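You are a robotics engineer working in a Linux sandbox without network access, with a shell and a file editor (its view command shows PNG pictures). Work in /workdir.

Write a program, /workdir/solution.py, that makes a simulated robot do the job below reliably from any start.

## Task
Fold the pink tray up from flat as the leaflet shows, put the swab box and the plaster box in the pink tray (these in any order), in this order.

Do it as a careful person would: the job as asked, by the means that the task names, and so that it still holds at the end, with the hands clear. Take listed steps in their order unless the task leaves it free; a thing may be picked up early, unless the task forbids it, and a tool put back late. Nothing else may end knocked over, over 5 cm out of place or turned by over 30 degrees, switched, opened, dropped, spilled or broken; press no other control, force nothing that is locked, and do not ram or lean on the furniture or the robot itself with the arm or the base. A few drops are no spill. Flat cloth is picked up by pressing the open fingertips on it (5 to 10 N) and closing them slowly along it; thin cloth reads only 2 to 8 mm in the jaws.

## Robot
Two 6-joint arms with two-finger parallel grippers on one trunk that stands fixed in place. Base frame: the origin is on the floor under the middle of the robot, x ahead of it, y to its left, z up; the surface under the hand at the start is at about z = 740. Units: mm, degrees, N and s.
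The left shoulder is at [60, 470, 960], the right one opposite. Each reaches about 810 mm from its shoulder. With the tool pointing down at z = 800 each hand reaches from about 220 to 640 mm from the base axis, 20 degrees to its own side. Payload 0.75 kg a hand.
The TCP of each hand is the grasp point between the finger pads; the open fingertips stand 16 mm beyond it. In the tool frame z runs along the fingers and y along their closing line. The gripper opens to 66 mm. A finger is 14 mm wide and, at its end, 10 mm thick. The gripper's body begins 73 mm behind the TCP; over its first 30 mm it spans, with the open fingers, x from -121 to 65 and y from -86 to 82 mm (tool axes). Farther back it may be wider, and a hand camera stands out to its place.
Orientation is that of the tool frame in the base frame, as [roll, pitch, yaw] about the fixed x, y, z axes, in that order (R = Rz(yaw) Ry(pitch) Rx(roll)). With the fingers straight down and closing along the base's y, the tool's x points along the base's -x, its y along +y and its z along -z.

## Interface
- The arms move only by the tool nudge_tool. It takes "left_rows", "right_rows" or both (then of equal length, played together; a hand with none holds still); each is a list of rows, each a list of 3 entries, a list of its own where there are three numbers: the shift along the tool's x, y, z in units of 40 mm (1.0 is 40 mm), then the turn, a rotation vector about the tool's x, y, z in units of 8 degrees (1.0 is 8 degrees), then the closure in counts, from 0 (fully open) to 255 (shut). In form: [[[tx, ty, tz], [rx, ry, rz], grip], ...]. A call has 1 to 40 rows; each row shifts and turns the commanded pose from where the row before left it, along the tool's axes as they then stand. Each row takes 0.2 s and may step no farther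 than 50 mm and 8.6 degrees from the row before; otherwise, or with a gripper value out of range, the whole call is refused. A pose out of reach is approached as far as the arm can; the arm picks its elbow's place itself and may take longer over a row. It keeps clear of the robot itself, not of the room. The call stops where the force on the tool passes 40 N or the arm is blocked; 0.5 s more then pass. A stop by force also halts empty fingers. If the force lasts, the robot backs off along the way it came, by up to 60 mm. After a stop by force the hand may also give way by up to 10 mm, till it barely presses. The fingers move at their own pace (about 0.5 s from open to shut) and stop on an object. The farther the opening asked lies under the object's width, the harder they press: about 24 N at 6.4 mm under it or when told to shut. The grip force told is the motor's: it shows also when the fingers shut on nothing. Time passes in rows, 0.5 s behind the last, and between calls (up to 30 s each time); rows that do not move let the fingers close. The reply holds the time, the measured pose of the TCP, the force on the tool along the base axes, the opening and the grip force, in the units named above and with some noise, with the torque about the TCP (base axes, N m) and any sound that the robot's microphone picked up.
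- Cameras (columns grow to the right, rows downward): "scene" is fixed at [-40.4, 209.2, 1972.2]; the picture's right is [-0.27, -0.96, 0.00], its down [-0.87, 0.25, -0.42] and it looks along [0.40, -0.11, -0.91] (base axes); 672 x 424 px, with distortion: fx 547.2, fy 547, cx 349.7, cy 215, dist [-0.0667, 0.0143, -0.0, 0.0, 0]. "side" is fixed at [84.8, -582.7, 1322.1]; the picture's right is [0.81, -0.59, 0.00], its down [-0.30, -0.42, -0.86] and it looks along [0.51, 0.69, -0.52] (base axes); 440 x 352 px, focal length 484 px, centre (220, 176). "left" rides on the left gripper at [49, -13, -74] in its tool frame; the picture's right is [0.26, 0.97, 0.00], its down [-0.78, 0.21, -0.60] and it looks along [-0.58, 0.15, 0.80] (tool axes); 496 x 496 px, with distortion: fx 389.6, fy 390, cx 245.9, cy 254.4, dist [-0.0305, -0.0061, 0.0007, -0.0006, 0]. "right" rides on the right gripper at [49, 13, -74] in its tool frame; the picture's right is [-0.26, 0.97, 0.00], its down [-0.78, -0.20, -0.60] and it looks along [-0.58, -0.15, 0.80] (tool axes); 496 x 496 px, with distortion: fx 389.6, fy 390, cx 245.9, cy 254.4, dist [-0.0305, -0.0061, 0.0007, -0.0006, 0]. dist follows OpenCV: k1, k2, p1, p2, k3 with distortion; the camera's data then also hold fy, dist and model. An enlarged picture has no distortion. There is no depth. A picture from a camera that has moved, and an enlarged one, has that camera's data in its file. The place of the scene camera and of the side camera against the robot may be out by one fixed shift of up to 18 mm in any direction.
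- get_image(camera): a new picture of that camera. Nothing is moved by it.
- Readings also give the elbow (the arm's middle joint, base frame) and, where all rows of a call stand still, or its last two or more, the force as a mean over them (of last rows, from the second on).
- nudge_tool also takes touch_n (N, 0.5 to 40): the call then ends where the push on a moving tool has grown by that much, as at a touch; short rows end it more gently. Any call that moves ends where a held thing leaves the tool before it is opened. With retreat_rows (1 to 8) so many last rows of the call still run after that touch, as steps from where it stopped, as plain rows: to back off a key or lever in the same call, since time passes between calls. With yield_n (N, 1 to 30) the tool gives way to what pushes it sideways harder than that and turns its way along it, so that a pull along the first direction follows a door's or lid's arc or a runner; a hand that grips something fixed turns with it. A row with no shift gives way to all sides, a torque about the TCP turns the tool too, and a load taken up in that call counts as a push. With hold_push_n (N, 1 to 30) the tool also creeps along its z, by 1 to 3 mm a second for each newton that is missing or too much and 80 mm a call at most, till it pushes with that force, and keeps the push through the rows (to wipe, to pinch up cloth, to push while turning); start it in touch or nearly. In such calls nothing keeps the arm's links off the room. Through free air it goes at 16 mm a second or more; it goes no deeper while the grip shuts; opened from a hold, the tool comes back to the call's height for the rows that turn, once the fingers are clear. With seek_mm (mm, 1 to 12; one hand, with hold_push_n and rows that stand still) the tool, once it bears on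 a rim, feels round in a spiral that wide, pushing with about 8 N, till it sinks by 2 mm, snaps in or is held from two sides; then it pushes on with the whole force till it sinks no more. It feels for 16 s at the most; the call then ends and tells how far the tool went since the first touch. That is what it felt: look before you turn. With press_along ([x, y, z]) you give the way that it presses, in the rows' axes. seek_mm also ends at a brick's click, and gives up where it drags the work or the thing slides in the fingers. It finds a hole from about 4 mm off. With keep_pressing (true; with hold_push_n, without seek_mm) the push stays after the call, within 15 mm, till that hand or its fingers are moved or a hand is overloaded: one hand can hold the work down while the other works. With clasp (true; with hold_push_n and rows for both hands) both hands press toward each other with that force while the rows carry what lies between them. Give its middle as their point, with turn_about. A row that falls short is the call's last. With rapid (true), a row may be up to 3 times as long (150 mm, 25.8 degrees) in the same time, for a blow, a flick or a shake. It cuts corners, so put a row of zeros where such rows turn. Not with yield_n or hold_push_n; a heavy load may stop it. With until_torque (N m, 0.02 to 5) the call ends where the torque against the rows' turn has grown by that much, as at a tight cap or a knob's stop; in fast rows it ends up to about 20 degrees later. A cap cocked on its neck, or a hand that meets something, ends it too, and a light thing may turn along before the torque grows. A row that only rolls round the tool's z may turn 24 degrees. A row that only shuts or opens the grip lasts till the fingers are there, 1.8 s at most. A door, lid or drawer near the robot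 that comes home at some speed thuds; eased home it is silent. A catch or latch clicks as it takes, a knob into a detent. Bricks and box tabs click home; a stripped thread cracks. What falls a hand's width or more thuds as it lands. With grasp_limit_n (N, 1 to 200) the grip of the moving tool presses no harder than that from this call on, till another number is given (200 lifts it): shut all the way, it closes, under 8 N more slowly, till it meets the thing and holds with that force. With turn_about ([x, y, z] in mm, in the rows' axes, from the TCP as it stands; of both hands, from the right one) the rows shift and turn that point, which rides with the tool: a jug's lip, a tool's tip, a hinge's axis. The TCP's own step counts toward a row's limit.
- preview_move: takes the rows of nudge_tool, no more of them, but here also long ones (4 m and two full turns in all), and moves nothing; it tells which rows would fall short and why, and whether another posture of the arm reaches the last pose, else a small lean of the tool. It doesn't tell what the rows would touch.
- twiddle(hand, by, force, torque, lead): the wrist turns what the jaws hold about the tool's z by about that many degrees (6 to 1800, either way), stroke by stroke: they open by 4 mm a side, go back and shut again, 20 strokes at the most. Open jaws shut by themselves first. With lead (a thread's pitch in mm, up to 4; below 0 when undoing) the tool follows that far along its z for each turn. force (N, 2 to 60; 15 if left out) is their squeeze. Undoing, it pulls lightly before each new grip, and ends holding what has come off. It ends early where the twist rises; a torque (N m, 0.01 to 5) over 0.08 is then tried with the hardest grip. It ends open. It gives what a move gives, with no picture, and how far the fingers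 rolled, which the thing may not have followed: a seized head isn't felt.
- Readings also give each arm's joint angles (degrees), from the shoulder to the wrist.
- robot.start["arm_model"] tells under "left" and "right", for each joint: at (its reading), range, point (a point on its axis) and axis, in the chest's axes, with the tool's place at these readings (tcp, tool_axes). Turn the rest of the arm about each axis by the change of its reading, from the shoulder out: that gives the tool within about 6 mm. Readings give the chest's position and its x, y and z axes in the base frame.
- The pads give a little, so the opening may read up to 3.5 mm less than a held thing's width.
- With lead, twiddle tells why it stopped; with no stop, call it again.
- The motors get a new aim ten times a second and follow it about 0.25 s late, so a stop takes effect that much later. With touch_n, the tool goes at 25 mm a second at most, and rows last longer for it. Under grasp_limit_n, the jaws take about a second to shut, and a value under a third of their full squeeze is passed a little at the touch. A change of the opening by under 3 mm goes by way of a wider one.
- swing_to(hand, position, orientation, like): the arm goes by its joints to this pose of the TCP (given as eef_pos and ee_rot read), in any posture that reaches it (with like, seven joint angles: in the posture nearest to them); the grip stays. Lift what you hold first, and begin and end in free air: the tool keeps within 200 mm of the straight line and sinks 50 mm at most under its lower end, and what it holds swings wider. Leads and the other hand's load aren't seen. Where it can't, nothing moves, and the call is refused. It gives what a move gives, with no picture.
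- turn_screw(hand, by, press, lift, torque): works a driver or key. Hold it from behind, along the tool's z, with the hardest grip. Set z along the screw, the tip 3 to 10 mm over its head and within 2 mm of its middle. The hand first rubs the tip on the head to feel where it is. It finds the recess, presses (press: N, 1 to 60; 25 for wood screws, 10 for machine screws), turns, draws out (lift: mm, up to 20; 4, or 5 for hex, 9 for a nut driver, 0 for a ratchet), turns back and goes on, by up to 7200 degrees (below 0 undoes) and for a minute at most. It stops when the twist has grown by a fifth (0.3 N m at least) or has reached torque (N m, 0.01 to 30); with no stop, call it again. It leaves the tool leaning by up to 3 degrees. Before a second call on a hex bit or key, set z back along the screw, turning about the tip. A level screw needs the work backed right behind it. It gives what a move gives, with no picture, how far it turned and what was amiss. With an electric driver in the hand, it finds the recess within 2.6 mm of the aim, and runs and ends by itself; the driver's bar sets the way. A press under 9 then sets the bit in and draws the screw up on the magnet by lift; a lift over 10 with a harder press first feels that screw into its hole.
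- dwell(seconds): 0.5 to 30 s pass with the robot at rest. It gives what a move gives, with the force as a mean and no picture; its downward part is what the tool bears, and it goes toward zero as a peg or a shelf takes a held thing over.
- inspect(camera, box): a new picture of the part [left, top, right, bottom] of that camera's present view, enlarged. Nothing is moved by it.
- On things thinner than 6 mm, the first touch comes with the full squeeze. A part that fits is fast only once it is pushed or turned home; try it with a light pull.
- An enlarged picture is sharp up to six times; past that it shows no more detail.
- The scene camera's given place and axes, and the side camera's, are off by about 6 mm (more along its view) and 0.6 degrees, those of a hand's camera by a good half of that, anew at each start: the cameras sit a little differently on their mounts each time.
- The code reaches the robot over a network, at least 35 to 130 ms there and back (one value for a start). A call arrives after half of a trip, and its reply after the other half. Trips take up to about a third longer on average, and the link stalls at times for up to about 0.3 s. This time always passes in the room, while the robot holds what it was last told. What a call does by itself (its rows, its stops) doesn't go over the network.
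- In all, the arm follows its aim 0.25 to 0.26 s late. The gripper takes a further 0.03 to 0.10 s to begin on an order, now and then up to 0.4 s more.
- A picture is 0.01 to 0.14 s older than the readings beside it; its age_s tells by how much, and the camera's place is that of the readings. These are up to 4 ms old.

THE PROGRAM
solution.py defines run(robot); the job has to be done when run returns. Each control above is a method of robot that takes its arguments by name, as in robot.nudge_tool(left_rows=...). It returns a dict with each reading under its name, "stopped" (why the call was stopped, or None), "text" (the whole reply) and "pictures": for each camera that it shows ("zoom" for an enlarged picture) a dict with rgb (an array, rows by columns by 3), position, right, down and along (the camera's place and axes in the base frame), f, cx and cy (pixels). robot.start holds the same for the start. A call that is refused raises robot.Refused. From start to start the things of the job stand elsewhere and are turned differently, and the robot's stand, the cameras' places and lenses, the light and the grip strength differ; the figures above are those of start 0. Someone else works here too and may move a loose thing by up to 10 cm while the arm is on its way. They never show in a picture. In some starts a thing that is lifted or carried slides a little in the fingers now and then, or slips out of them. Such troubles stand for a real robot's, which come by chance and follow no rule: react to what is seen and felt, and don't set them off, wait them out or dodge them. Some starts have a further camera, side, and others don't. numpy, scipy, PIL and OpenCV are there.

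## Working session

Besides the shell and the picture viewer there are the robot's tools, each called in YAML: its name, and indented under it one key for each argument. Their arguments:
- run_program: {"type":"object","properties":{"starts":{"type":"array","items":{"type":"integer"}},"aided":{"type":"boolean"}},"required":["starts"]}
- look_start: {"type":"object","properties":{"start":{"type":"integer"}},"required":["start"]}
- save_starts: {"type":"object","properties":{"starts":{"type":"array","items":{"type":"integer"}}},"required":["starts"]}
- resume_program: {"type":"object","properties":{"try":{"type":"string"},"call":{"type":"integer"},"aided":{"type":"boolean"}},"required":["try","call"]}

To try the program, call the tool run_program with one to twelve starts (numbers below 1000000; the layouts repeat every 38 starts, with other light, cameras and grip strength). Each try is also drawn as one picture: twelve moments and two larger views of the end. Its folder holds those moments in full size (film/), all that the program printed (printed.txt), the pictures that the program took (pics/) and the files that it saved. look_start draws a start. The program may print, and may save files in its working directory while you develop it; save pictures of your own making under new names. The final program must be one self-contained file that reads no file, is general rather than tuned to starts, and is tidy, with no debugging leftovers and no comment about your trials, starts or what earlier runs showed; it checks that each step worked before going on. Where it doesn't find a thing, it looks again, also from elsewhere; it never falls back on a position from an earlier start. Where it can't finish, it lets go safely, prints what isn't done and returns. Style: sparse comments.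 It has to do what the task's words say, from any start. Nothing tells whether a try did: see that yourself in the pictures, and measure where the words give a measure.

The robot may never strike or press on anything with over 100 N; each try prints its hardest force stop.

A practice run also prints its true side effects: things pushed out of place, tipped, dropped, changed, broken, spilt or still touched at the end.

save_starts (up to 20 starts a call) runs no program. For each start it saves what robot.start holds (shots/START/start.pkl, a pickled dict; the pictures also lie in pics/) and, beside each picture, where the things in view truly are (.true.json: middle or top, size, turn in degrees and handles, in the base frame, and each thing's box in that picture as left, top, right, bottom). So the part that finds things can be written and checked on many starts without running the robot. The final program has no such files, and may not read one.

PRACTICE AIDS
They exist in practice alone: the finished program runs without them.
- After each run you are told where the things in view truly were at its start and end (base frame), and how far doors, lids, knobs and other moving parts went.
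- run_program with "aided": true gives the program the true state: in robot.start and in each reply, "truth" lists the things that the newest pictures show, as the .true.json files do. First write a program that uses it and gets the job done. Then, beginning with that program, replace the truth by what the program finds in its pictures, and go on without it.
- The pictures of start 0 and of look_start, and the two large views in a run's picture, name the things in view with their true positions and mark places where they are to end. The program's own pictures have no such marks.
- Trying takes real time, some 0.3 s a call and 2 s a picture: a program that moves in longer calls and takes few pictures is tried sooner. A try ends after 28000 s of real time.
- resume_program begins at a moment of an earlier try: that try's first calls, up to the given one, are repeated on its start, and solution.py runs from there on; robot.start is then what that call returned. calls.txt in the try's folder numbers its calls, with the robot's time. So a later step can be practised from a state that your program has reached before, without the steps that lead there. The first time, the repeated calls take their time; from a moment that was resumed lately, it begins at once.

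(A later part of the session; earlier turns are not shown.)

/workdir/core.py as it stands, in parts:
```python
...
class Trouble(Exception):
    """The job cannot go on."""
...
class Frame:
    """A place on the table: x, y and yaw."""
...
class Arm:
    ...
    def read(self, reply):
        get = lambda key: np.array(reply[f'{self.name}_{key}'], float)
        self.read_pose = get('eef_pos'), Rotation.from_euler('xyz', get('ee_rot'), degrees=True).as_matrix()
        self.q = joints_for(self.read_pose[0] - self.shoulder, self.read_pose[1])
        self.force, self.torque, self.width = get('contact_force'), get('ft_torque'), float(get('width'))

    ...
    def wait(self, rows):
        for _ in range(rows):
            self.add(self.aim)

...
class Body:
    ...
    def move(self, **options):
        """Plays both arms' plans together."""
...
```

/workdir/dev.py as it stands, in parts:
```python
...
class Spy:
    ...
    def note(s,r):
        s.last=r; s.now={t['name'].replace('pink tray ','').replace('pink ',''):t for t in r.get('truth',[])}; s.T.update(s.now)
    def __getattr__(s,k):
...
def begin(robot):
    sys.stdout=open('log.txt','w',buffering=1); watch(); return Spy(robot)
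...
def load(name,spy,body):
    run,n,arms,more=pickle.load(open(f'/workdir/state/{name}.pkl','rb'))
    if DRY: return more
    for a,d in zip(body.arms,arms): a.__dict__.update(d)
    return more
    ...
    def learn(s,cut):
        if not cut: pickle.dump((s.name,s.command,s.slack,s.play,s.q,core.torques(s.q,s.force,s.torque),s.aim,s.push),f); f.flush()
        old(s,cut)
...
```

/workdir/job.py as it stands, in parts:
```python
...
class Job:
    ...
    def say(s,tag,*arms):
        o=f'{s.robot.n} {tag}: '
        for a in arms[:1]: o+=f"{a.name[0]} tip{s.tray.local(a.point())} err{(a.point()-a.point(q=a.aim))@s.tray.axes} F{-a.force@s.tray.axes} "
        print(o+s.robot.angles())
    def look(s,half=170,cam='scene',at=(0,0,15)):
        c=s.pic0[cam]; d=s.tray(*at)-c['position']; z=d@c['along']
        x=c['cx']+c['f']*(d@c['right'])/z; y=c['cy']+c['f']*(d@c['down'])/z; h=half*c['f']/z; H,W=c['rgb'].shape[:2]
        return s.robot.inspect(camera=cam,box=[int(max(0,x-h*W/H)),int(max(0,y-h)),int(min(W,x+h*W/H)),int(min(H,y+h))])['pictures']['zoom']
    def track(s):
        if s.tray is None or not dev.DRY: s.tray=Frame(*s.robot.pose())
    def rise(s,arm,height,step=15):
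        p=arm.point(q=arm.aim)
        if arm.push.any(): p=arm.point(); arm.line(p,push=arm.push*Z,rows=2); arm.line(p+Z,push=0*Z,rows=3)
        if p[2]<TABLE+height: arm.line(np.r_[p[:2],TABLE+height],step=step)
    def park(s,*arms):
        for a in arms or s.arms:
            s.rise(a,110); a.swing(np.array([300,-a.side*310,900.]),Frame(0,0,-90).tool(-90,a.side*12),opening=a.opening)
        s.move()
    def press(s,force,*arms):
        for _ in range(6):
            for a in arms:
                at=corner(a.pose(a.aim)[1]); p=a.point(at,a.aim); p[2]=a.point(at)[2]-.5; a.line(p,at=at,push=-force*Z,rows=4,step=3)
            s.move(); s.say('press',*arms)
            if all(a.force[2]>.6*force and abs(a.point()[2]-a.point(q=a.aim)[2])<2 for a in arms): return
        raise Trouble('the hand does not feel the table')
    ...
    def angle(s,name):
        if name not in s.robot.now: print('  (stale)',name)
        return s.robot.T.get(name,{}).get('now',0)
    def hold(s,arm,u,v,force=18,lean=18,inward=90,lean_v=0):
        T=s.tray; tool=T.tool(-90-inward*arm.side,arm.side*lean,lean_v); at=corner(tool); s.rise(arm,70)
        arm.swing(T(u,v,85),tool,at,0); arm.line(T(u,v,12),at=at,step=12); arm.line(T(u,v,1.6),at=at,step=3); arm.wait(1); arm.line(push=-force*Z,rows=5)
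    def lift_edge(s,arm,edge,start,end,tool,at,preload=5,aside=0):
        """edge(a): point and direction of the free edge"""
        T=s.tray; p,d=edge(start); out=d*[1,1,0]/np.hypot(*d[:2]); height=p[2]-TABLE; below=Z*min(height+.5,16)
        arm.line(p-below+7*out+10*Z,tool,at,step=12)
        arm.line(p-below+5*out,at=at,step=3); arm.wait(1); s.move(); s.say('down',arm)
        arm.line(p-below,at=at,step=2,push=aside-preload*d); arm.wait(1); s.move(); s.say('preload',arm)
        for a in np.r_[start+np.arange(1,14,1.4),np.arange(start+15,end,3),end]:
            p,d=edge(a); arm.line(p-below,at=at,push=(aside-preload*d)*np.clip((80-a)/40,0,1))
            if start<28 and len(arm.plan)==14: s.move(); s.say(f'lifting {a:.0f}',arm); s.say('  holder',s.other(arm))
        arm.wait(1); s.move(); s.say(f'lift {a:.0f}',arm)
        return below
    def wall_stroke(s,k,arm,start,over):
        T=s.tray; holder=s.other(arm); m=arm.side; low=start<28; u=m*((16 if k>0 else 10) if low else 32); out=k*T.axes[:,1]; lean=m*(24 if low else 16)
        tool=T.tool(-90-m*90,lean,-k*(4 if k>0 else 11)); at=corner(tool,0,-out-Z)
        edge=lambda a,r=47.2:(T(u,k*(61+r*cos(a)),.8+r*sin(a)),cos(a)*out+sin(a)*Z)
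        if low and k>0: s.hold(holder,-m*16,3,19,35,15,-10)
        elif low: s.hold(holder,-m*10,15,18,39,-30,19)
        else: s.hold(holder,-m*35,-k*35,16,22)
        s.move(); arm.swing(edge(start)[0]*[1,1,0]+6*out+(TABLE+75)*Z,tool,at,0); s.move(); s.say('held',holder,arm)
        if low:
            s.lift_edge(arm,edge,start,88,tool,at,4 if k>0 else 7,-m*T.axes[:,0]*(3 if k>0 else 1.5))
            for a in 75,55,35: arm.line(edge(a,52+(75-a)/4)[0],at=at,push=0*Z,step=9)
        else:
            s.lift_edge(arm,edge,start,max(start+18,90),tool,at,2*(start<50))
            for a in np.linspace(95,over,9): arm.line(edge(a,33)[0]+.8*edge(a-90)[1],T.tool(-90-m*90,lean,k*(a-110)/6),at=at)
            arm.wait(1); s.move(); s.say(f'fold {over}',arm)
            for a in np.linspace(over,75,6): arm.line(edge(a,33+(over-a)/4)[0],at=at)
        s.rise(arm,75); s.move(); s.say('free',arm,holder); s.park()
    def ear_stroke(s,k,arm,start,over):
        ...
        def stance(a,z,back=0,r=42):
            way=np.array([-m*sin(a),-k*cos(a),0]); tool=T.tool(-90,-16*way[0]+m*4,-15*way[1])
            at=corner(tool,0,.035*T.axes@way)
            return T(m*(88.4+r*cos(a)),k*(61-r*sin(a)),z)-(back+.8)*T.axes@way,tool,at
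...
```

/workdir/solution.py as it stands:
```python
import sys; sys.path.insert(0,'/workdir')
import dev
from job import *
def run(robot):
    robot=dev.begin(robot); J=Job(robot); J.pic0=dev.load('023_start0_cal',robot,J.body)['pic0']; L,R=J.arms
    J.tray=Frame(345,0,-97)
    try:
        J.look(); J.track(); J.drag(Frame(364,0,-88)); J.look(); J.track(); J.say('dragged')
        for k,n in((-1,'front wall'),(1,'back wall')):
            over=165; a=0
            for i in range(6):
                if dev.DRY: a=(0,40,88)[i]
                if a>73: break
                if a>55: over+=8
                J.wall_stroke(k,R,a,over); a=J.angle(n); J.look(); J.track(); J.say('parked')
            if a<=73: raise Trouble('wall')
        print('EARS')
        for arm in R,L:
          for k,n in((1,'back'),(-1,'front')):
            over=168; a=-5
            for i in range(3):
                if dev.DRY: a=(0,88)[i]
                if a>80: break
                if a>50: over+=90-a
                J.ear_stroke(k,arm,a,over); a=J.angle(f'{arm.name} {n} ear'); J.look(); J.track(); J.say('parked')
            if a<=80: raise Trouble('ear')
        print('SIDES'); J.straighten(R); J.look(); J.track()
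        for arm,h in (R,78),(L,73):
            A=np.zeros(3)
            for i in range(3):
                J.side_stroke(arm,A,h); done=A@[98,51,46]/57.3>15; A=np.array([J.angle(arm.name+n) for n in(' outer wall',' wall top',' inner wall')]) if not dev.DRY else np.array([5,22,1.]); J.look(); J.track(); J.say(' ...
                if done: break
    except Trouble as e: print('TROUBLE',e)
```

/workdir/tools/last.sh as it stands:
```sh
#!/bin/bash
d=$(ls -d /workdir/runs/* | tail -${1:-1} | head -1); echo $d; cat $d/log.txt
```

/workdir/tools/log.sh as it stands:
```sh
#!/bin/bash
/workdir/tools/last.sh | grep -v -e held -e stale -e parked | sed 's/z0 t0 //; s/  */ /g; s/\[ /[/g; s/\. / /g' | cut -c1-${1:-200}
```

resume_program:
  try: "023_start0"
  call: 39
  aided: true

```text
start 0: the program ran to its end; ended at 303 s after 73 calls; force stops 0; side effects: st tray is still touched; picture: runs/039_start0/film.png
truly, at the start (base frame, mm): pink tray middle [391.0, 92.0, 741.0], turned -112.0 degrees; swab box middle [544.0, 10.0, 758.0], turned 144.0 degrees; pink tray inside top [394.0, 90.0, 742.0], turned -112.0 degrees; plaster box middle [542.0, -135.0, 758.0], turned -24.0 degrees; sale burst middle [479.0, 375.0, 812.0], turned -90.0 degrees; pink tray left inner wall middle [454.0, 245.0, 741.0], turned to 0.0 degrees (shut 90.0, open 0.0); pink tray left wall top middle [444.0, 221.0, 741.0], turned to 0.0 degrees (shut 90.0, open 0.0); pink tray left outer wall middle [434.0, 197.0, 741.0], turned to 0.0 degrees (shut 90.0, open 0.0); pink tray left front ear middle [358.0, 230.0, 741.0], turned to 0.0 degrees (shut 90.0, open 0.0); pink tray left back ear middle [511.0, 166.0, 741.0], turned to 0.0 degrees (shut 90.0, open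 0.0); figure two tile middle [286.0, 403.0, 776.0], turned -90.0 degrees; pink tray front wall middle [312.0, 124.0, 741.0], turned to 0.0 degrees (shut 90.0, open 0.0); pink tray right inner wall middle [327.0, -62.0, 741.0], turned to 0.0 degrees (shut 90.0, open 0.0); pink tray back wall middle [469.0, 59.0, 741.0], turned to -0.0 degrees (shut 90.0, open 0.0); pink tray right wall top middle [337.0, -38.0, 741.0], turned to 0.0 degrees (shut 90.0, open 0.0); pink tray right outer wall middle [347.0, -14.0, 741.0], turned to 0.0 degrees (shut 90.0, open 0.0)
truly, at the end (base frame, mm): pink tray middle [363.0, -3.0, 741.0], turned -91.0 degrees; swab box middle [544.0, 10.0, 758.0], turned 144.0 degrees; pink tray inside top [367.0, -3.0, 742.0], turned -91.0 degrees; plaster box middle [542.0, -135.0, 758.0], turned -24.0 degrees; pink tray right front ear middle [292.0, -117.0, 761.0], turned to -9.1 degrees (shut 90.0, open 0.0); pink tray back wall middle [436.0, -4.0, 761.0], turned to 59.7 degrees (shut 90.0, open 0.0); pink tray left back ear middle [438.0, 111.0, 759.0], turned to -3.2 degrees (shut 90.0, open 0.0); pink tray left outer wall middle [364.0, 112.0, 741.0], turned to 0.0 degrees (shut 90.0, open 0.0); pink tray left wall top middle [365.0, 137.0, 741.0], turned to 0.2 degrees (shut 90.0, open 0.0); pink tray right outer wall middle [362.0, -117.0, 741.0], turned to 0.0 degrees (shut 90.0, open 0.0); pink tray right wall top middle [362.0, -143.0, 741.0], turned to 0.7 degrees (shut 90.0, open 0.0); pink tray right inner wall middle [361.0, -169.0, 741.0], turned to 0.1 degrees (shut 90.0, open 0.0); pink tray front wall middle [296.0, -2.0, 764.0], turned to 76.1 degrees (shut 90.0, open 0.0); pink tray left inner wall middle [365.0, 163.0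, 741.0], turned to 0.0 degrees (shut 90.0, open 0.0); pink tray left front ear middle [294.0, 113.0, 761.0], turned to -9.1 degrees (shut 90.0, open 0.0); pink tray right back ear middle [411.0, -94.0, 773.0], turned to 85.2 degrees (shut 90.0, open 0.0)
truly, parts that move: pink tray left inner wall turns from 90 (shut) to 0 (open) degrees: 0 at the start, 0 to 0.1 on the way, 0 at the end; pink tray left wall top turns from 90 (shut) to 0 (open) degrees: 0 at the start, 0 to 0.2 on the way, 0.2 at the end; pink tray left outer wall turns from 90 (shut) to 0 (open) degrees: 0 at the start, 0 to 0.2 on the way, 0 at the end; pink tray left front ear turns from 90 (shut) to 0 (open) degrees: 0 at the start, -19.9 to 0.2 on the way, -9.1 at the end; pink tray left back ear turns from 90 (shut) to 0 (open) degrees: 0 at the start, -11.2 to 0.1 on the way, -3.2 at the end; pink tray front wall turns from 90 (shut) to 0 (open) degrees: 0 at the start, 0 to 147.9 on the way, 76.1 at the end; pink tray right inner wall turns from 90 (shut) to 0 (open) degrees: 0 at the start, 0 to 0.1 on the way, 0.1 at the end; pink tray back wall turns from 90 (shut) to 0 (open) degrees: -0 at the start, -0 to 144.4 on the way, 59.7 at the end
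```

```bash
cd /workdir && tools/log.sh 150 | sed '/EARS/,$d' | grep -v -e press -e drag | head -44; tools/log.sh 190 | sed -n '/SIDES/,$p' | grep -v -e down: -e preload -e lifting -e holder | sed 's/\[[-0-9. ]*\] |/|/'
```

```text
/workdir/runs/039_start0
17 down: r tip[4.6 -120.3 5.7] err[0.2 -0.5 2.3] F[-9.9 5.4 -10.3] [363 3 -90.] | RWT=1
18 preload: r tip[2.7 -115.5 5.6] err[-1.6 -0.7 2.2] F[-10.1 11.9 -10.3] [363 3 -90.] | RWT=1
19 lifting 24: r tip[5.1 -114.1 15.6] err[0.8 -3.3 -7 ] F[3 4.9 3.7] [363 3 -89.6] | FW=12 RWT=1
19 holder: l tip[-1.7 18.8 7.9] err[0.8 0.8 1.1] F[-4.8 -2.8 -18.4] [363 3 -89.6] | FW=12 RWT=1
20 lifting 66: r tip[8.6 -88.4 38.8] err[4.2 -1.5 -7.7] F[-1 1.3 2.2] [363 3 -89.2] | FW=13 RWT=1
20 holder: l tip[-1.8 18.8 7.9] err[0.7 0.7 1.1] F[-2.5 -2.5 -21 ] [363 3 -89.2] | FW=13 RWT=1
21 lift 88: r tip[6.5 -70.9 47.5] err[2.2 -1.6 -3.1] F[-4.2 2.8 -1.4] [363 3 -89.2] | FW=13 RWT=1
22 free: r tip[5.5 -119.8 71.2] err[1.1 -1.3 -3.8] F[-0.4 -1.5 2.8] [363 3 -89.2] | FW=13 RWT=1
27 down: r tip[3.4 -119.8 5.7] err[-0.9 -1.2 2.3] F[-8.4 3.1 -8.6] [363 2 -89.2] | FW=13 RWT=1
28 preload: r tip[2.8 -116.5 5.7] err[-1.6 -2.9 2.3] F[-10.7 13.6 -11.2] [363 2 -89.2] | FW=13 RWT=1
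29 lifting 37: r tip[3.1 -111.4 16.9] err[-1.2 -6.2 -4.3] F[2.9 7.9 0.6] [363 2 -89.2] | FW=28 RWT=1
29 holder: l tip[-1.4 19.2 7.9] err[1 1.2 1.2] F[-6.4 -5.3 -18.8] [363 2 -89.2] | FW=28 RWT=1
30 lifting 79: r tip[2.9 -79.6 41.1] err[-1.5 -3.1 2.1] F[-4.2 5.5 -4 ] [363 2 -89.2] | FW=80 RWT=1
30 holder: l tip[-1.6 19.2 7.9] err[0.9 1.2 1.2] F[-5 -3.6 -20.2] [363 2 -89.2] | FW=80 RWT=1
31 lift 88: r tip[2.8 -73.2 41.5] err[-1.6 -3.9 1.7] F[-2.8 5.7 -5.1] [363 2 -89.2] | FW=88 RWT=1
32 free: r tip[6.2 -118.6 69.4] err[1.8 -0.2 -5.6] F[0.3 0.2 3.2] [363 2 -89.2] | FW=44 RWT=1
37 down: r tip[26.4 -106.9 19.5] err[0.4 0.1 -0.9] F[-2.7 3.8 -1.3] [363 0 -89.] | FW=43
38 preload: r tip[26.5 -106.1 19.3] err[0.6 -4.1 -1 ] F[-4.4 6.3 -3.2] [363 0 -89.] | FW=43
39 lift 90: r tip[26.3 -71.5 33.9] err[0.3 -3.8 -1.2] F[-4.1 5.2 -2.3] [363 0 -89.] | FW=92
40 fold 165: r tip[23.5 -44.1 15.6] err[-2.1 -7.7 4.8] F[-8.6 9.9 -13.5] [365 1 -89.] | FW=148 LFE=-20 RFE=-20
41 free: r tip[23.9 -82.1 74.4] err[-1.8 0.4 -0.6] F[2 -1.1 1.6] [365 1 -89.1] | FW=76 LFE=-9 RFE=-9
46 down: r tip[9.9 121.1 5.3] err[-0.3 1 2.7] F[-4.9 2.4 -11.3] [364 1 -88.9] | FW=76 LFE=-9 RFE=-9
47 preload: r tip[7.9 116.8 6.1] err[-2.3 1.8 3.5] F[1.6 -10.9 -1.2] [364 1 -88.9] | FW=76 LFE=-9 RFE=-9
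48 lifting 24: r tip[9.7 112.7 16.1] err[-0.5 1.7 -5.7] F[7.1 -13.8 3.4] [363 1 -89.8] | BW=13 FW=76 LFE=-9 RFE=-9
48 holder: l tip[-10.4 6.5 6.8] err[0.6 0.2 1 ] F[-2.3 0 -24 ] [363 1 -89.8] | BW=13 FW=76 LFE=-9 RFE=-9
49 lifting 66: r tip[11.2 92 45.2] err[1 4.9 -0.5] F[6.1 -8.6 -0.3] [361 1 -90.7] | BW=57 FW=76 LFE=-9 RFE=-9
49 holder: l tip[-10.2 5.7 6.8] err[0.8 -0.6 1 ] F[-4.9 -1.7 -19.6] [361 1 -90.7] | BW=57 FW=76 LFE=-9 RFE=-9
50 lift 88: r tip[10.8 75.7 51.7] err[0.6 6.2 2 ] F[5.7 -7.2 -0.9] [361 1 -90.8] | BW=79 FW=76 LFE=-9 RFE=-9
51 free: r tip[12.8 115.8 65.4] err[2.7 -2.8 -9.6] F[0.6 -0.3 1.6] [361 1 -90.8] | BW=38 FW=76 LFE=-9 RFE=-9
56 down: r tip[25.1 110.2 13.4] err[-0.8 0.4 -3.1] F[2.4 -1.8 -1.6] [361 0 -90.6] | BW=38 FW=76 LFE=-9 RFE=-9
57 preload: r tip[25.5 107.6 14.8] err[-0.4 2.8 -1.6] F[4.7 -8.5 -2.3] [361 0 -90.6] | BW=41 FW=76 LFE=-9 RFE=-9
58 lift 90: r tip[26.1 70.1 31.1] err[0.3 2.2 -3.1] F[6.4 -6.8 1.6] [361 0 -90.6] | BW=94 FW=76 LFE=-9 RFE=-9
59 fold 165: r tip[27 44.7 20.8] err[1.4 8.4 10 ] F[-10.1 2.5 -10 ] [361 0 -90.8] | BW=144 FW=76 LBE=-11 LFE=-9 RBE=-11 RFE=-9
60 free: r tip[27.6 78.4 67.1] err[1.9 -4 -7.9] F[0.1 1 3.1] [361 0 -90.8] | BW=75 FW=76 LBE=-3 LFE=-9 RBE=-3 RFE=-9
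```

```bash
cd /workdir && tools/last.sh | sed -n '/EARS/,$p' | sed 's/z0 t0 //; s/  */ /g' | cut -c1-260
```

```text
EARS
64 down: r tip[125.7 91.1 11.9] err[-2.1 -0.5 -0.4] F[ 1.2 -2. -1.2] [362. -2. -90.8] | BW=75 FW=76 LBE=-3 LFE=-9 RBE=-3 RFE=-9
65 ear 30: r tip[129. 46.9 11.7] err[ 0.4 0.5 -2.6] F[ 3. -6.4 2.2] [362. -2. -90.8] | BW=80 FW=76 LBE=-3 LFE=-9 RBE=42 RFE=-9
66 ear 78: r tip[104.3 23.2 15.3] err[0. 1.9 0.6] F[ 2.9 -3.9 2.3] [362. -2. -90.8] | BW=78 FW=76 LBE=-3 LFE=-9 RBE=87 RFE=-9
67 ear 126: r tip[70.6 26.3 12.5] err[1.2 3.2 2. ] F[-3.6 3. -0.9] [362. -2. -90.8] | BW=76 FW=76 LBE=-3 LFE=-9 RBE=133 RFE=-9
68 ear 168: r tip[50. 44.1 6.1] err[ 1.2 -1.1 -0.1] F[-4.3 4.4 -1.5] [362. -2. -90.8] | BW=62 FW=76 LBE=-3 LFE=-9 RBE=162 RFE=-9
69 free: r tip[116.5 27.2 73.1] err[ 0.7 -0.9 -1.9] F[-1.6 1.3 3.2] [362. -2. -90.8] | BW=60 FW=76 LBE=-3 LFE=-9 RBE=85 RFE=-9
 (stale) right back ear
71 parked: [361. 0. -90.8] | LFE=-9 RFE=-9
TEXT 73 right hand out of reach, approached as far as the arm can: row 22 (row 22: the arm would meet the robot's body; short by 5.0 mm and 0.0 degrees) None
TROUBLE a move was cut short (out of reach)
```

```bash
cd /workdir
sed -i 's/J.drag(Frame(364,0,-88))/J.drag(Frame(376,0,-88))/' solution.py; sed -i 's/tool=T.tool(-90,-16\*way\[0\]+m\*4,-15\*way\[1\])/tool=T.tool(-90,-16*way[0]+m*4,max(-15*way[1],-11))/' job.py; python tools/dry.py 0
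```

```text
call 69: hands 24 plate 131
call 70: hands 24 plate 111
call 87: hands 24 plate 126
call 88: hands 24 plate 102
dry run ended;
```

resume_program:
  try: "023_start0"
  call: 39
  aided: true

```text
start 0: the program ran to its end; ended at 213 s after 52 calls; force stops 1, the hardest at 40 N; side effects: st tray is still touched; st tray front is still touched; picture: runs/040_start0/film.png
truly, at the start (base frame, mm): pink tray middle [391.0, 92.0, 741.0], turned -112.0 degrees; swab box middle [544.0, 10.0, 758.0], turned 144.0 degrees; pink tray inside top [394.0, 90.0, 742.0], turned -112.0 degrees; plaster box middle [542.0, -135.0, 758.0], turned -24.0 degrees; sale burst middle [479.0, 375.0, 812.0], turned -90.0 degrees; pink tray left inner wall middle [454.0, 245.0, 741.0], turned to 0.0 degrees (shut 90.0, open 0.0); pink tray left wall top middle [444.0, 221.0, 741.0], turned to 0.0 degrees (shut 90.0, open 0.0); pink tray left outer wall middle [434.0, 197.0, 741.0], turned to 0.0 degrees (shut 90.0, open 0.0); pink tray left front ear middle [358.0, 230.0, 741.0], turned to 0.0 degrees (shut 90.0, open 0.0); pink tray left back ear middle [511.0, 166.0, 741.0], turned to 0.0 degrees (shut 90.0, open 0.0); figure two tile middle [286.0, 403.0, 776.0], turned -90.0 degrees; pink tray front wall middle [312.0, 124.0, 741.0], turned to 0.0 degrees (shut 90.0, open 0.0); pink tray right inner wall middle [327.0, -62.0, 741.0], turned to 0.0 degrees (shut 90.0, open 0.0); pink tray back wall middle [469.0, 59.0, 741.0], turned to -0.0 degrees (shut 90.0, open 0.0); pink tray right wall top middle [337.0, -38.0, 741.0], turned to 0.0 degrees (shut 90.0, open 0.0); pink tray right outer wall middle [347.0, -14.0, 741.0], turned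 to 0.0 degrees (shut 90.0, open 0.0)
truly, at the end (base frame, mm): pink tray middle [380.0, -2.0, 741.0], turned -87.0 degrees; swab box middle [544.0, 10.0, 758.0], turned 144.0 degrees; pink tray inside top [384.0, -2.0, 742.0], turned -87.0 degrees; plaster box middle [542.0, -135.0, 758.0], turned -24.0 degrees; pink tray front wall middle [337.0, -4.0, 756.0], turned to 140.9 degrees (shut 90.0, open 0.0); pink tray back wall middle [464.0, 2.0, 741.0], turned to 0.4 degrees (shut 90.0, open 0.0); pink tray left outer wall middle [374.0, 112.0, 741.0], turned to 0.6 degrees (shut 90.0, open 0.0); pink tray right front ear middle [340.0, -119.0, 757.0], turned to -7.1 degrees (shut 90.0, open 0.0); pink tray left back ear middle [457.0, 117.0, 741.0], turned to 0.6 degrees (shut 90.0, open 0.0); pink tray right outer wall middle [386.0, -116.0, 741.0], turned to 0.3 degrees (shut 90.0, open 0.0); pink tray left wall top middle [372.0, 138.0, 742.0], turned to 0.1 degrees (shut 90.0, open 0.0); pink tray left front ear middle [328.0, 110.0, 757.0], turned to -7.1 degrees (shut 90.0, open 0.0); pink tray right wall top middle [387.0, -142.0, 741.0], turned to 0.7 degrees (shut 90.0, open 0.0); pink tray left inner wall middle [371.0, 163.0, 742.0], turned to 0.0 degrees (shut 90.0, open 0.0); pink tray right inner wall middle [388.0, -168.0, 742.0], turned to 0.1 degrees (shut 90.0, open 0.0); pink tray right back ear middle [468.0, -113.0, 741.0], turned to 0.2 degrees (shut 90.0, open 0.0)
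truly, parts that move: pink tray left inner wall turns from 90 (shut) to 0 (open) degrees: 0 at the start, 0 to 0.1 on the way, 0 at the end; pink tray left wall top turns from 90 (shut) to 0 (open) degrees: 0 at the start, 0 to 0.2 on the way, 0.1 at the end; pink tray left outer wall turns from 90 (shut) to 0 (open) degrees: 0 at the start, -0.1 to 0.6 on the way, 0.6 at the end; pink tray left front ear turns from 90 (shut) to 0 (open) degrees: 0 at the start, -7.2 to 0.2 on the way, -7.1 at the end; pink tray left back ear turns from 90 (shut) to 0 (open) degrees: 0 at the start, 0 to 0.6 on the way, 0.6 at the end; pink tray front wall turns from 90 (shut) to 0 (open) degrees: 0 at the start, 0 to 141.1 on the way, 140.9 at the end; pink tray right inner wall turns from 90 (shut) to 0 (open) degrees: 0 at the start, 0 to 0.1 on the way, 0.1 at the end; pink tray back wall turns from 90 (shut) to 0 (open) degrees: -0 at the start, -0 to 0.4 on the way, 0.4 at the end
```

```bash
cd /workdir && tools/log.sh 150 | sed '/SIDES/,$d' | grep -e free -e TEXT -e TROUBLE | sed 's/tip.*F\[[^]]*\]//'; tools/log.sh 190 | sed -n '/SIDES/,$p' | grep -v -e down: -e preload -e lifting -e holder | sed 's/\[[-0-9. ]*\] |/|/'
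```

```text
24 free: r  [376 2 -88.8] | 
34 free: r  [376 0 -88.3] | FW=4
44 free: r  [377 -2 -87.7] | FW=42
TEXT 52 stops so far: 1, the hardest at 40 N / stopped in row 10 (left hand): the force on the tool passed its limit at 40 N (the readings are from af
TROUBLE a move was cut short (stopped in row 10 (left hand): the force on the tool passed its limit at 40 N (the readings are from after the stop); th
```

```bash
cd /workdir && tools/last.sh | sed 's/z0 t0 //; s/  */ /g' | grep -v -e stale -e parked | cut -c1-200 | tail -32; grep -h "TEXT 52" runs/040_start0/log.txt | cut -c150-700
```

```text
19 down: r tip[ 5.1 -121.1 5.8] err[ 0.7 -1.2 2.3] F[-11.2 5.2 -10.8] [376. 2. -89.] | 
20 preload: r tip[ 2.8 -115.3 5.7] err[-1.6 -0.5 2.3] F[-8.4 10.9 -9.2] [376. 2. -89.] | 
21 lifting 24: r tip[ 5.4 -114.2 15.6] err[ 1.1 -3.4 -7.1] F[2. 4.3 3.8] [376. 2. -88.8] | FW=11
21 holder: l tip[-1.1 18.7 8.1] err[1.4 0.6 1.4] F[ -4.7 -3.3 -19.5] [376. 2. -88.8] | FW=11
22 lifting 66: r tip[ 7.7 -88.8 40.9] err[ 3.3 -2. -5.7] F[-2. 1.9 1.8] [376. 2. -88.8] | 
22 holder: l tip[-1.1 18.6 8.2] err[1.4 0.5 1.4] F[ -2.4 -3.1 -19.2] [376. 2. -88.8] | 
23 lift 88: r tip[ 6.2 -72.1 47.1] err[ 1.8 -2.9 -3.5] F[-4.7 4.3 -0.8] [376. 2. -88.8] | 
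24 free: r tip[ 7. -121.2 68.4] err[ 2.6 -2.8 -6.6] F[-0.8 -0.4 2.6] [376. 2. -88.8] | 
28 held: l tip[-1.6 19.6 8. ] err[0.9 1.6 1.2] F[ -4.6 -4.4 -21.8] [376. 0. -88.5] | 
29 down: r tip[ 3.4 -120.5 5.9] err[-0.9 -0.7 2.5] F[-9.5 6. -9. ] [376. 0. -88.5] | 
30 preload: r tip[ 2.2 -114.8 5.7] err[-2.1 0.1 2.3] F[-8.7 13.1 -8.5] [376. 0. -88.5] | 
31 lifting 24: r tip[ 4. -113.7 16.4] err[-0.3 -3. -6.2] F[2.9 5.2 3.8] [376. 0. -88.5] | FW=12
31 holder: l tip[-1.6 19.6 8. ] err[0.9 1.6 1.2] F[ -3.6 -3.3 -21.4] [376. 0. -88.5] | FW=12
32 lifting 66: r tip[ 6.6 -86.8 41.9] err[ 2.2 -0. -4.6] F[-1.1 0.9 2. ] [376. 0. -88.3] | FW=4
32 holder: l tip[-1.6 19.6 8. ] err[0.9 1.6 1.2] F[ -2.4 -3. -20.3] [376. 0. -88.3] | FW=4
33 lift 88: r tip[ 5. -70.4 47.1] err[ 0.7 -1.1 -3.5] F[-3.5 3.4 0.1] [376. 0. -88.3] | FW=4
34 free: r tip[ 5. -120. 69.6] err[ 0.6 -1.5 -5.4] F[-0.1 0.8 2.5] [376. 0. -88.3] | FW=4
38 held: l tip[-1.2 19.7 7.8] err[1.2 1.7 1.1] F[ -6.3 -3.8 -20.6] [377. -2. -88.] | FW=4
39 down: r tip[ 3.3 -121.6 5.6] err[-1.1 -1.8 2.2] F[-12.1 8.1 -12.2] [377. -2. -88.] | FW=4
40 preload: r tip[ 2.5 -115.1 5.8] err[-1.9 -0.4 2.3] F[-5.6 11. -7.7] [377. -2. -88.] | FW=4
41 lifting 28: r tip[ 3.5 -113.2 16.9] err[-0.9 -3.8 -5.4] F[3.2 7. 3.5] [377. -2. -87.8] | FW=17
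41 holder: l tip[-1.4 19.8 7.8] err[1.1 1.7 1.1] F[ -6.1 -2.5 -19.4] [377. -2. -87.8] | FW=17
42 lifting 70: r tip[ 3.9 -96.3 39.7] err[ -0.4 -12.3 -4.9] F[-3.8 9.1 -4.2] [377. -2. -87.7] | FW=53
42 holder: l tip[-1.5 19.9 7.7] err[1. 1.8 1. ] F[ -5.5 -3.1 -19.5] [377. -2. -87.7] | FW=53
43 lift 88: r tip[ 2.9 -73.7 47.7] err[-1.5 -4.4 0.2] F[-4.9 5.5 -3.8] [377. -2. -87.7] | FW=85
44 free: r tip[ 6.6 -118.9 70. ] err[ 2.2 -0.4 -5. ] F[-0.5 -0.3 1.8] [377. -2. -87.7] | FW=42
48 held: l tip[-28.7 34.9 5.7] err[ 0.2 -0.2 1.7] F[ -4.1 -0.7 -18.6] [377. -3. -87.5] | FW=42
49 down: r tip[ 24.7 -108.4 17.6] err[-1.3 -0.7 -1.9] F[-3.2 2.8 -1.3] [377. -3. -87.5] | FW=42
50 preload: r tip[ 24.8 -106.6 18.6] err[-1.1 -3.8 -0.9] F[-4.3 6.6 -4.5] [377. -3. -87.5] | FW=44
51 lift 90: r tip[ 24.8 -72.7 33.3] err[-1.1 -5. -1.8] F[-3.3 5.2 -1.8] [377. -3. -87.5] | FW=92
TEXT 52 stops so far: 1, the hardest at 40 N / stopped in row 10 (left hand): the force on the tool passed its limit at 40 N (the readings are from after the stop); the commanded pose is now the measu
TROUBLE a move was cut short (stopped in row 10 (left hand): the force on the tool passed its limit at 40 N (the readings are from after the stop); the commanded pose is now the measured one)
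fter the stop); the commanded pose is now the measured one stopped in row 10 (left hand): the force on the tool passed its limit at 40 N (the readings are from after the stop); the commanded pose is now the measured one
```

```bash
cd /workdir && python - <<'EOF'
s=open('job.py').read()
s=s.replace("    def press(s","""    def attempt(s,stroke,*args):
        try: stroke(*args)
        except Trouble as e:
            print('CUT',str(e)[:70]); [s.say('after',a) for a in s.arms]
            for a in s.arms: a.plan=[]; a.learn(True); s.rise(a,90,8); a.wait(2)
            s.move(); [s.say('risen',a) for a in s.arms]
            for a in s.arms: a.learn(True)
            s.park(); [s.say('rest',a) for a in s.arms]
        s.look(); s.track(); s.say('parked')
    def press(s""")
s=s.replace("def lift_edge(s,arm,edge,start,end,tool,at,preload=5,aside=0):","def lift_edge(s,arm,edge,start,end,tool,at,preload=5,aside=0,more=0):")
s=s.replace("push=(aside-preload*d)*np.clip((80-a)/40,0,1))","push=(aside-(preload+more*min(1,(a-start)/8))*d)*np.clip((80-a)/45,0,1))")
s=s.replace("(3 if k>0 else 1.5))","(3 if k>0 else 1.5),0 if k>0 else 4)")
s=s.replace("else: s.hold(holder,-m*35,-k*35,16,22)","else: s.hold(holder,-m*38,-k*35,13,24)")
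s=s.replace("arm.wait(1); s.move(); s.say(f'fold {over}',arm)","arm.wait(1); s.move(); s.say(f'fold {over}',arm); s.say('  holder',holder)")
open('job.py','w').write(s)
open('solution.py','w').write('''import sys; sys.path.insert(0,'/workdir')
import dev
from job import *
def run(robot):
    robot=dev.begin(robot); J=Job(robot); J.pic0=dev.load('023_start0_cal',robot,J.body)['pic0']; L,R=J.arms
    J.tray=Frame(345,0,-97); angle=lambda n:robot.seen.get(n,0)
    try:
        J.look(); J.track(); J.attempt(J.drag,Frame(376,0,-88))
        for k,n in((-1,'front wall'),(1,'back wall')):
            over=163; a=0
            for i in range(6):
                if dev.DRY: a=(0,40,88)[i]
                if a>71: break
                if a>55: over+=6
                J.attempt(J.wall_stroke,k,R,a,over); a=angle(n)
            if a<=71: raise Trouble('wall')
        print('EARS')
        for arm in R,L:
          for k,n in((1,'back'),(-1,'front')):
            over=168; a=-5
            for i in range(3):
                if dev.DRY: a=(0,88)[i]
                if a>80: break
                if a>50: over+=90-a
                J.attempt(J.ear_stroke,k,arm,a,over); a=angle(f'{arm.name} {n} ear')
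            if a<=80: raise Trouble('ear')
        print('SIDES'); J.attempt(J.straighten,R)
        for arm,h in (R,78),(L,73):
            A=np.zeros(3)
            for i in range(3):
                J.attempt(J.side_stroke,arm,A,h); done=A@[98,51,46]/57.3>15; A=np.array([angle(arm.name+n) for n in(' outer wall',' wall top',' inner wall')]) if not dev.DRY else np.array([5,22,1.])
                if done: break
    except Trouble as e: print('TROUBLE',e)
''')
s=open('dev.py').read()
s=s.replace("s.T={};","s.T={}; s.seen={};").replace("s.T.update(s.now)","s.T.update(s.now); s.seen.update({n:t.get('now',0) for n,t in s.now.items()})")
open('dev.py','w').write(s)
EOF
python tools/dry.py 0
```

```text
call 69: hands 24 plate 131
call 70: hands 24 plate 111
call 87: hands 24 plate 126
call 88: hands 24 plate 102
dry run ended;
```

resume_program:
  try: "023_start0"
  call: 39
  aided: true

```text
start 0: the program ran to its end; ended at 310 s after 80 calls; force stops 1, the hardest at 40 N; side effects: none; picture: runs/041_start0/film.png
truly, at the start (base frame, mm): pink tray middle [391.0, 92.0, 741.0], turned -112.0 degrees; swab box middle [544.0, 10.0, 758.0], turned 144.0 degrees; pink tray inside top [394.0, 90.0, 742.0], turned -112.0 degrees; plaster box middle [542.0, -135.0, 758.0], turned -24.0 degrees; sale burst middle [479.0, 375.0, 812.0], turned -90.0 degrees; pink tray left inner wall middle [454.0, 245.0, 741.0], turned to 0.0 degrees (shut 90.0, open 0.0); pink tray left wall top middle [444.0, 221.0, 741.0], turned to 0.0 degrees (shut 90.0, open 0.0); pink tray left outer wall middle [434.0, 197.0, 741.0], turned to 0.0 degrees (shut 90.0, open 0.0); pink tray left front ear middle [358.0, 230.0, 741.0], turned to 0.0 degrees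 (shut 90.0, open 0.0); pink tray left back ear middle [511.0, 166.0, 741.0], turned to 0.0 degrees (shut 90.0, open 0.0); figure two tile middle [286.0, 403.0, 776.0], turned -90.0 degrees; pink tray front wall middle [312.0, 124.0, 741.0], turned to 0.0 degrees (shut 90.0, open 0.0); pink tray right inner wall middle [327.0, -62.0, 741.0], turned to 0.0 degrees (shut 90.0, open 0.0); pink tray back wall middle [469.0, 59.0, 741.0], turned to -0.0 degrees (shut 90.0, open 0.0); pink tray right wall top middle [337.0, -38.0, 741.0], turned to 0.0 degrees (shut 90.0, open 0.0); pink tray right outer wall middle [347.0, -14.0, 741.0], turned to 0.0 degrees (shut 90.0, open 0.0)
truly, at the end (base frame, mm): pink tray middle [344.0, 71.0, 741.0], turned -78.0 degrees; swab box middle [552.0, 12.0, 758.0], turned 146.0 degrees; pink tray inside top [348.0, 72.0, 742.0], turned -78.0 degrees; plaster box middle [542.0, -135.0, 758.0], turned -24.0 degrees; figure two tile middle [286.0, 403.0, 776.0], turned -90.0 degrees; black travel pack middle [427.0, -370.0, 776.0], turned 94.0 degrees; pink tray left inner wall middle [309.0, 233.0, 742.0], turned to -0.0 degrees (shut 90.0, open 0.0); yellow lane ticket middle [287.0, -452.0, 766.0], turned -90.0 degrees; sale burst middle [479.0, 375.0, 812.0], turned -90.0 degrees; pink tray left wall top middle [314.0, 208.0, 741.0], turned to 0.1 degrees (shut 90.0, open 0.0); figure seven tile middle [286.0, 470.0, 776.0], turned -90.0 degrees; pink tray left front ear middle [251.0, 168.0, 761.0], turned to -7.1 degrees (shut 90.0, open 0.0); pink tray left outer wall middle [320.0, 183.0, 741.0], turned to 0.5 degrees (shut 90.0, open 0.0); pink tray left back ear middle [401.0, 201.0, 742.0], turned to 0.7 degrees (shut 90.0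, open 0.0); yellow travel pack middle [422.0, -485.0, 776.0], turned -85.0 degrees; black lane ticket middle [287.0, -527.0, 766.0], turned -90.0 degrees
truly, parts that move: pink tray left inner wall turns from 90 (shut) to 0 (open) degrees: 0 at the start, 0 to 0.1 on the way, -0 at the end; pink tray left wall top turns from 90 (shut) to 0 (open) degrees: 0 at the start, 0 to 0.2 on the way, 0.1 at the end; pink tray left outer wall turns from 90 (shut) to 0 (open) degrees: 0 at the start, 0 to 0.7 on the way, 0.5 at the end; pink tray left front ear turns from 90 (shut) to 0 (open) degrees: 0 at the start, -18 to 0.3 on the way, -7.1 at the end; pink tray left back ear turns from 90 (shut) to 0 (open) degrees: 0 at the start, 0 to 0.8 on the way, 0.7 at the end; pink tray front wall turns from 90 (shut) to 0 (open) degrees: 0 at the start, 0 to 146.7 on the way, 74.7 at the end; pink tray right inner wall turns from 90 (shut) to 0 (open) degrees: 0 at the start, 0 to 0.1 on the way, -0 at the end; pink tray back wall turns from 90 (shut) to 0 (open) degrees: -0 at the start, -0 to 0.7 on the way, 0.7 at the end
```

```bash
cd /workdir && tools/log.sh 150 | sed '/SIDES/,$d' | grep -e free -e TROUBLE | sed 's/tip.*F\[[^]]*\]//'; tools/log.sh 150 | sed '/SIDES/,$d' | grep -A1 -e fold -e CUT -e after -e risen -e rest | cut -c1-100; tools/log.sh 190 | sed -n '/SIDES/,$p' | grep -v -e down: -e preload -e lifting -e holder | sed 's/\[[-0-9. ]*\] |/|/'
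```

```text
24 free: r  [379 1 -87.1] | FW=4
43 free: r  [387 1 -82.3] | FW=41
52 free: r  [394 4 -80.5] | FW=76 LFE=-7 RFE=-7
TROUBLE wall
CUT a move was cut short (stopped in row 4 (left hand): the force on the t
32 after: l tip[0.1 21 12.9] err[2.6 2.9 6.1] F[-1.8 -1.7 -0.5] [383 -1 -84.7] | FW=6
32 after: r tip[6.8 -108.6 17.6] err[0 0 0.] F[0 -1.2 -0.9] [383 -1 -84.7] | FW=6
TEXT 33 stops so far: 1, the hardest at 40 N None
33 risen: l tip[-3.6 18.9 81.7] err[-3.8 -2.1 -8.3] F[-2 -2.5 2 ] [383 -1 -84.7] | FW=6
33 risen: r tip[8.4 -110.8 85 ] err[1.5 -2.2 -5 ] F[-0.6 -0.6 2.4] [383 -1 -84.7] | FW=6
TEXT 34 stops so far: 1, the hardest at 40 N None
34 rest: l tip[-308.2 -59.3 170.2] err[2.3 2.2 10.2] F[-2.5 -3.1 -0.2] [383 -1 -84.7] | 
34 rest: r tip[305.7 -92.9 169.2] err[-3.1 -0.3 9.2] F[1.2 -3.8 1 ] [383 -1 -84.7] | 
TEXT 36 stops so far: 1, the hardest at 40 N None
--
51 fold 163: r tip[22.4 -38.3 16.8] err[-3.3 -1.6 4.9] F[-4.1 4.9 -11.2] [394 4 -80.5] | FW=147 LFE=
51 holder: l tip[-34.1 39.6 6 ] err[-2.1 4.6 1.7] F[-0.4 -2.7 -9.5] [394 4 -80.5] | FW=147 LFE=-18 R
--
CUT the right hand cannot reach its work [41 67 31 22 64 118.]
56 after: l tip[-12 9 7.3] err[-1 2.7 1.5] F[-4.3 -2.1 -14 ] [392 7 -80.6] | FW=76 LFE=-7 RFE=-7
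56 after: r tip[11.3 118.4 69.2] err[1.1 -3 12.9] F[-5 7.4 0.6] [392 7 -80.6] | FW=76 LFE=-7 RFE=-7
TEXT 57 stops so far: 1, the hardest at 40 N None
57 risen: l tip[-24.5 -0 53.3] err[-12.5 -9.1 -36.7] F[0 0.2 2.5] [381 18 -80.2] | FW=75 LFE=-7 RFE=
57 risen: r tip[11 119 92.7] err[-0.3 0.6 2.7] F[-1.2 2.2 1 ] [381 18 -80.2] | FW=75 LFE=-7 RFE=-7
TEXT 58 stops so far: 1, the hardest at 40 N None
58 rest: l tip[-313.8 -44.2 168.5] err[1.3 -2.1 8.4] F[-1.7 -2.3 1.1] [381 18 -80.2] | LFE=-7 RFE=-7
58 rest: r tip[294.2 -141.7 165.7] err[-2.4 1.7 5.7] F[1.2 -3.8 -0.1] [381 18 -80.2] | LFE=-7 RFE=-7
TEXT 60 stops so far: 1, the hardest at 40 N None
--
CUT the right hand cannot reach its work [43 67 30 21 64 119.]
61 after: l tip[-11.9 8.8 7.4] err[-0.9 2.5 1.6] F[-3.2 -1.1 -8.9] [381 19 -80.1] | FW=75 LFE=-7 RFE
61 after: r tip[13 119.8 76.4] err[2.8 -1.6 20.2] F[-5.4 7.2 0.4] [381 19 -80.1] | FW=75 LFE=-7 RFE=
TEXT 62 stops so far: 1, the hardest at 40 N None
62 risen: l tip[-21.3 1.6 63 ] err[-9.4 -7.2 -27.1] F[0.6 0.6 2.9] [374 27 -79.7] | FW=75 LFE=-7 RFE
62 risen: r tip[11.3 121.5 92.5] err[-1.8 1.7 2.5] F[3 -4 0.5] [374 27 -79.7] | FW=75 LFE=-7 RFE=-7
TEXT 63 stops so far: 1, the hardest at 40 N None
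63 rest: l tip[-298.3 -30.3 168.3] err[3.2 -0 8.3] F[-2.7 -3 0.8] [374 27 -79.4] | LFE=-7 RFE=-7
63 rest: r tip[309.9 -132.9 163.4] err[0.4 2.7 3.4] F[1 -3.2 -0.3] [374 27 -79.4] | LFE=-7 RFE=-7
TEXT 65 stops so far: 1, the hardest at 40 N None
CUT the right hand cannot reach its work [44 67 24 21 70 122.]
65 after: l tip[-10.8 8.7 7.8] err[0.3 2.4 2 ] F[-1.7 -1.3 -7.5] [373 28 -79.6] | FW=75 LFE=-7 RFE=-
65 after: r tip[319.6 -133.6 162.5] err[299.9 -255.7 75.8] F[0.7 -2.9 0.1] [373 28 -79.6] | FW=75 LF
TEXT 66 stops so far: 1, the hardest at 40 N None
66 risen: l tip[-20.3 1.1 64.5] err[-9.5 -7.6 -25.5] F[0.6 1.3 1.6] [366 37 -79.2] | FW=75 LFE=-7 RF
66 risen: r tip[319.6 -133.8 162.5] err[0.1 -0.2 -0 ] F[1.2 -2.5 1 ] [366 37 -79.2] | FW=75 LFE=-7 R
TEXT 67 stops so far: 1, the hardest at 40 N None
67 rest: l tip[-288.3 -20.1 168.3] err[3.4 0.8 8.3] F[-2.8 -1.9 -0.1] [366 37 -79.3] | LFE=-7
67 rest: r tip[318.1 -136 160 ] err[0.3 -1.5 0 ] F[-1.1 2.7 0 ] [366 37 -79.3] | LFE=-7
TEXT 69 stops so far: 1, the hardest at 40 N None
CUT the right hand cannot reach its work [45 69 21 20 71 123.]
69 after: l tip[-12.1 8.5 7.1] err[-1.1 2.2 1.3] F[-3.2 -1 -9.5] [365 38 -79.2] | FW=75 LFE=-7 RFE=-
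69 after: r tip[328.4 -130.1 160.7] err[309.1 -253.1 74.2] F[-0.6 1.8 0 ] [365 38 -79.2] | FW=75 LFE
TEXT 70 stops so far: 1, the hardest at 40 N None
70 risen: l tip[-21.7 1.2 64.4] err[-9.6 -7.3 -25.6] F[0.4 0.5 1 ] [359 46 -78.8] | FW=75 LFE=-7 RFE
70 risen: r tip[328.4 -129.9 160.8] err[-0.1 0.2 0.1] F[-1.3 1.8 -0.1] [359 46 -78.8] | FW=75 LFE=-7
TEXT 71 stops so far: 1, the hardest at 40 N None
71 rest: l tip[-278.1 -13.1 169.3] err[2.4 0.9 9.2] F[-1.9 -2.5 0.4] [359 46 -78.7] | LFE=-7
71 rest: r tip[328.4 -130 155.7] err[-0.3 -0.5 -4.3] F[0.6 1.3 -0.4] [359 46 -78.7] | LFE=-7
TEXT 73 stops so far: 1, the hardest at 40 N None
CUT the right hand cannot reach its work [45 69 19 19 74 119.]
73 after: l tip[-11 8.2 7.8] err[0.1 1.9 2 ] F[-2.9 -0.6 -8.5] [358 47 -78.7] | FW=75 LFE=-7 RFE=-7
73 after: r tip[337.2 -128.2 155.5] err[302.1 -256.3 54.3] F[-0.2 1.1 -0.9] [358 47 -78.7] | FW=75 L
TEXT 74 stops so far: 1, the hardest at 40 N None
74 risen: l tip[-21.2 3.4 66.5] err[-10.3 -4.8 -23.5] F[0.7 0.4 2.8] [351 57 -78.3] | FW=75 LFE=-7 R
74 risen: r tip[337.3 -128.2 155.3] err[0.1 -0 -0.2] F[0 1.2 -1.7] [351 57 -78.3] | FW=75 LFE=-7 RFE
TEXT 75 stops so far: 1, the hardest at 40 N None
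75 rest: l tip[-267.3 -6 167.1] err[3.1 -0.1 7.1] F[-3.5 -2.3 0.6] [351 57 -78.2] | LFE=-7
75 rest: r tip[338.2 -128.4 158.1] err[0.7 -0.6 -1.9] F[1 -3.6 -0.1] [351 57 -78.2] | LFE=-7
TEXT 77 stops so far: 1, the hardest at 40 N None
CUT the right hand cannot reach its work [46 69 19 19 74 119.]
77 after: l tip[-10.4 4.8 7.1] err[0.6 -1.5 1.3] F[-3.7 -0.9 -9 ] [350 58 -78.3] | FW=75 LFE=-7 RFE=
77 after: r tip[349.8 -125.9 158 ] err[311.4 -252.1 57.1] F[0 -1.9 0.3] [350 58 -78.3] | FW=75 LFE=-
TEXT 78 stops so far: 1, the hardest at 40 N None
78 risen: l tip[-20.8 1.7 67.4] err[-10.4 -3.2 -22.6] F[-0.2 0.1 1.8] [344 71 -77.9] | FW=75 LFE=-7 
78 risen: r tip[349.9 -126 158.2] err[0.1 -0.1 0.2] F[0.2 -1.9 1.2] [344 71 -77.9] | FW=75 LFE=-7 RF
TEXT 79 stops so far: 1, the hardest at 40 N None
79 rest: l tip[-255.1 1.6 168.7] err[2.9 -0.1 8.7] F[-2.3 -3.4 1.3] [344 71 -77.9] | LFE=-7
79 rest: r tip[348.6 -123.8 164 ] err[-0.3 1 4 ] F[-0.4 -0.7 3.1] [344 71 -77.9] | LFE=-7
TROUBLE wall
```

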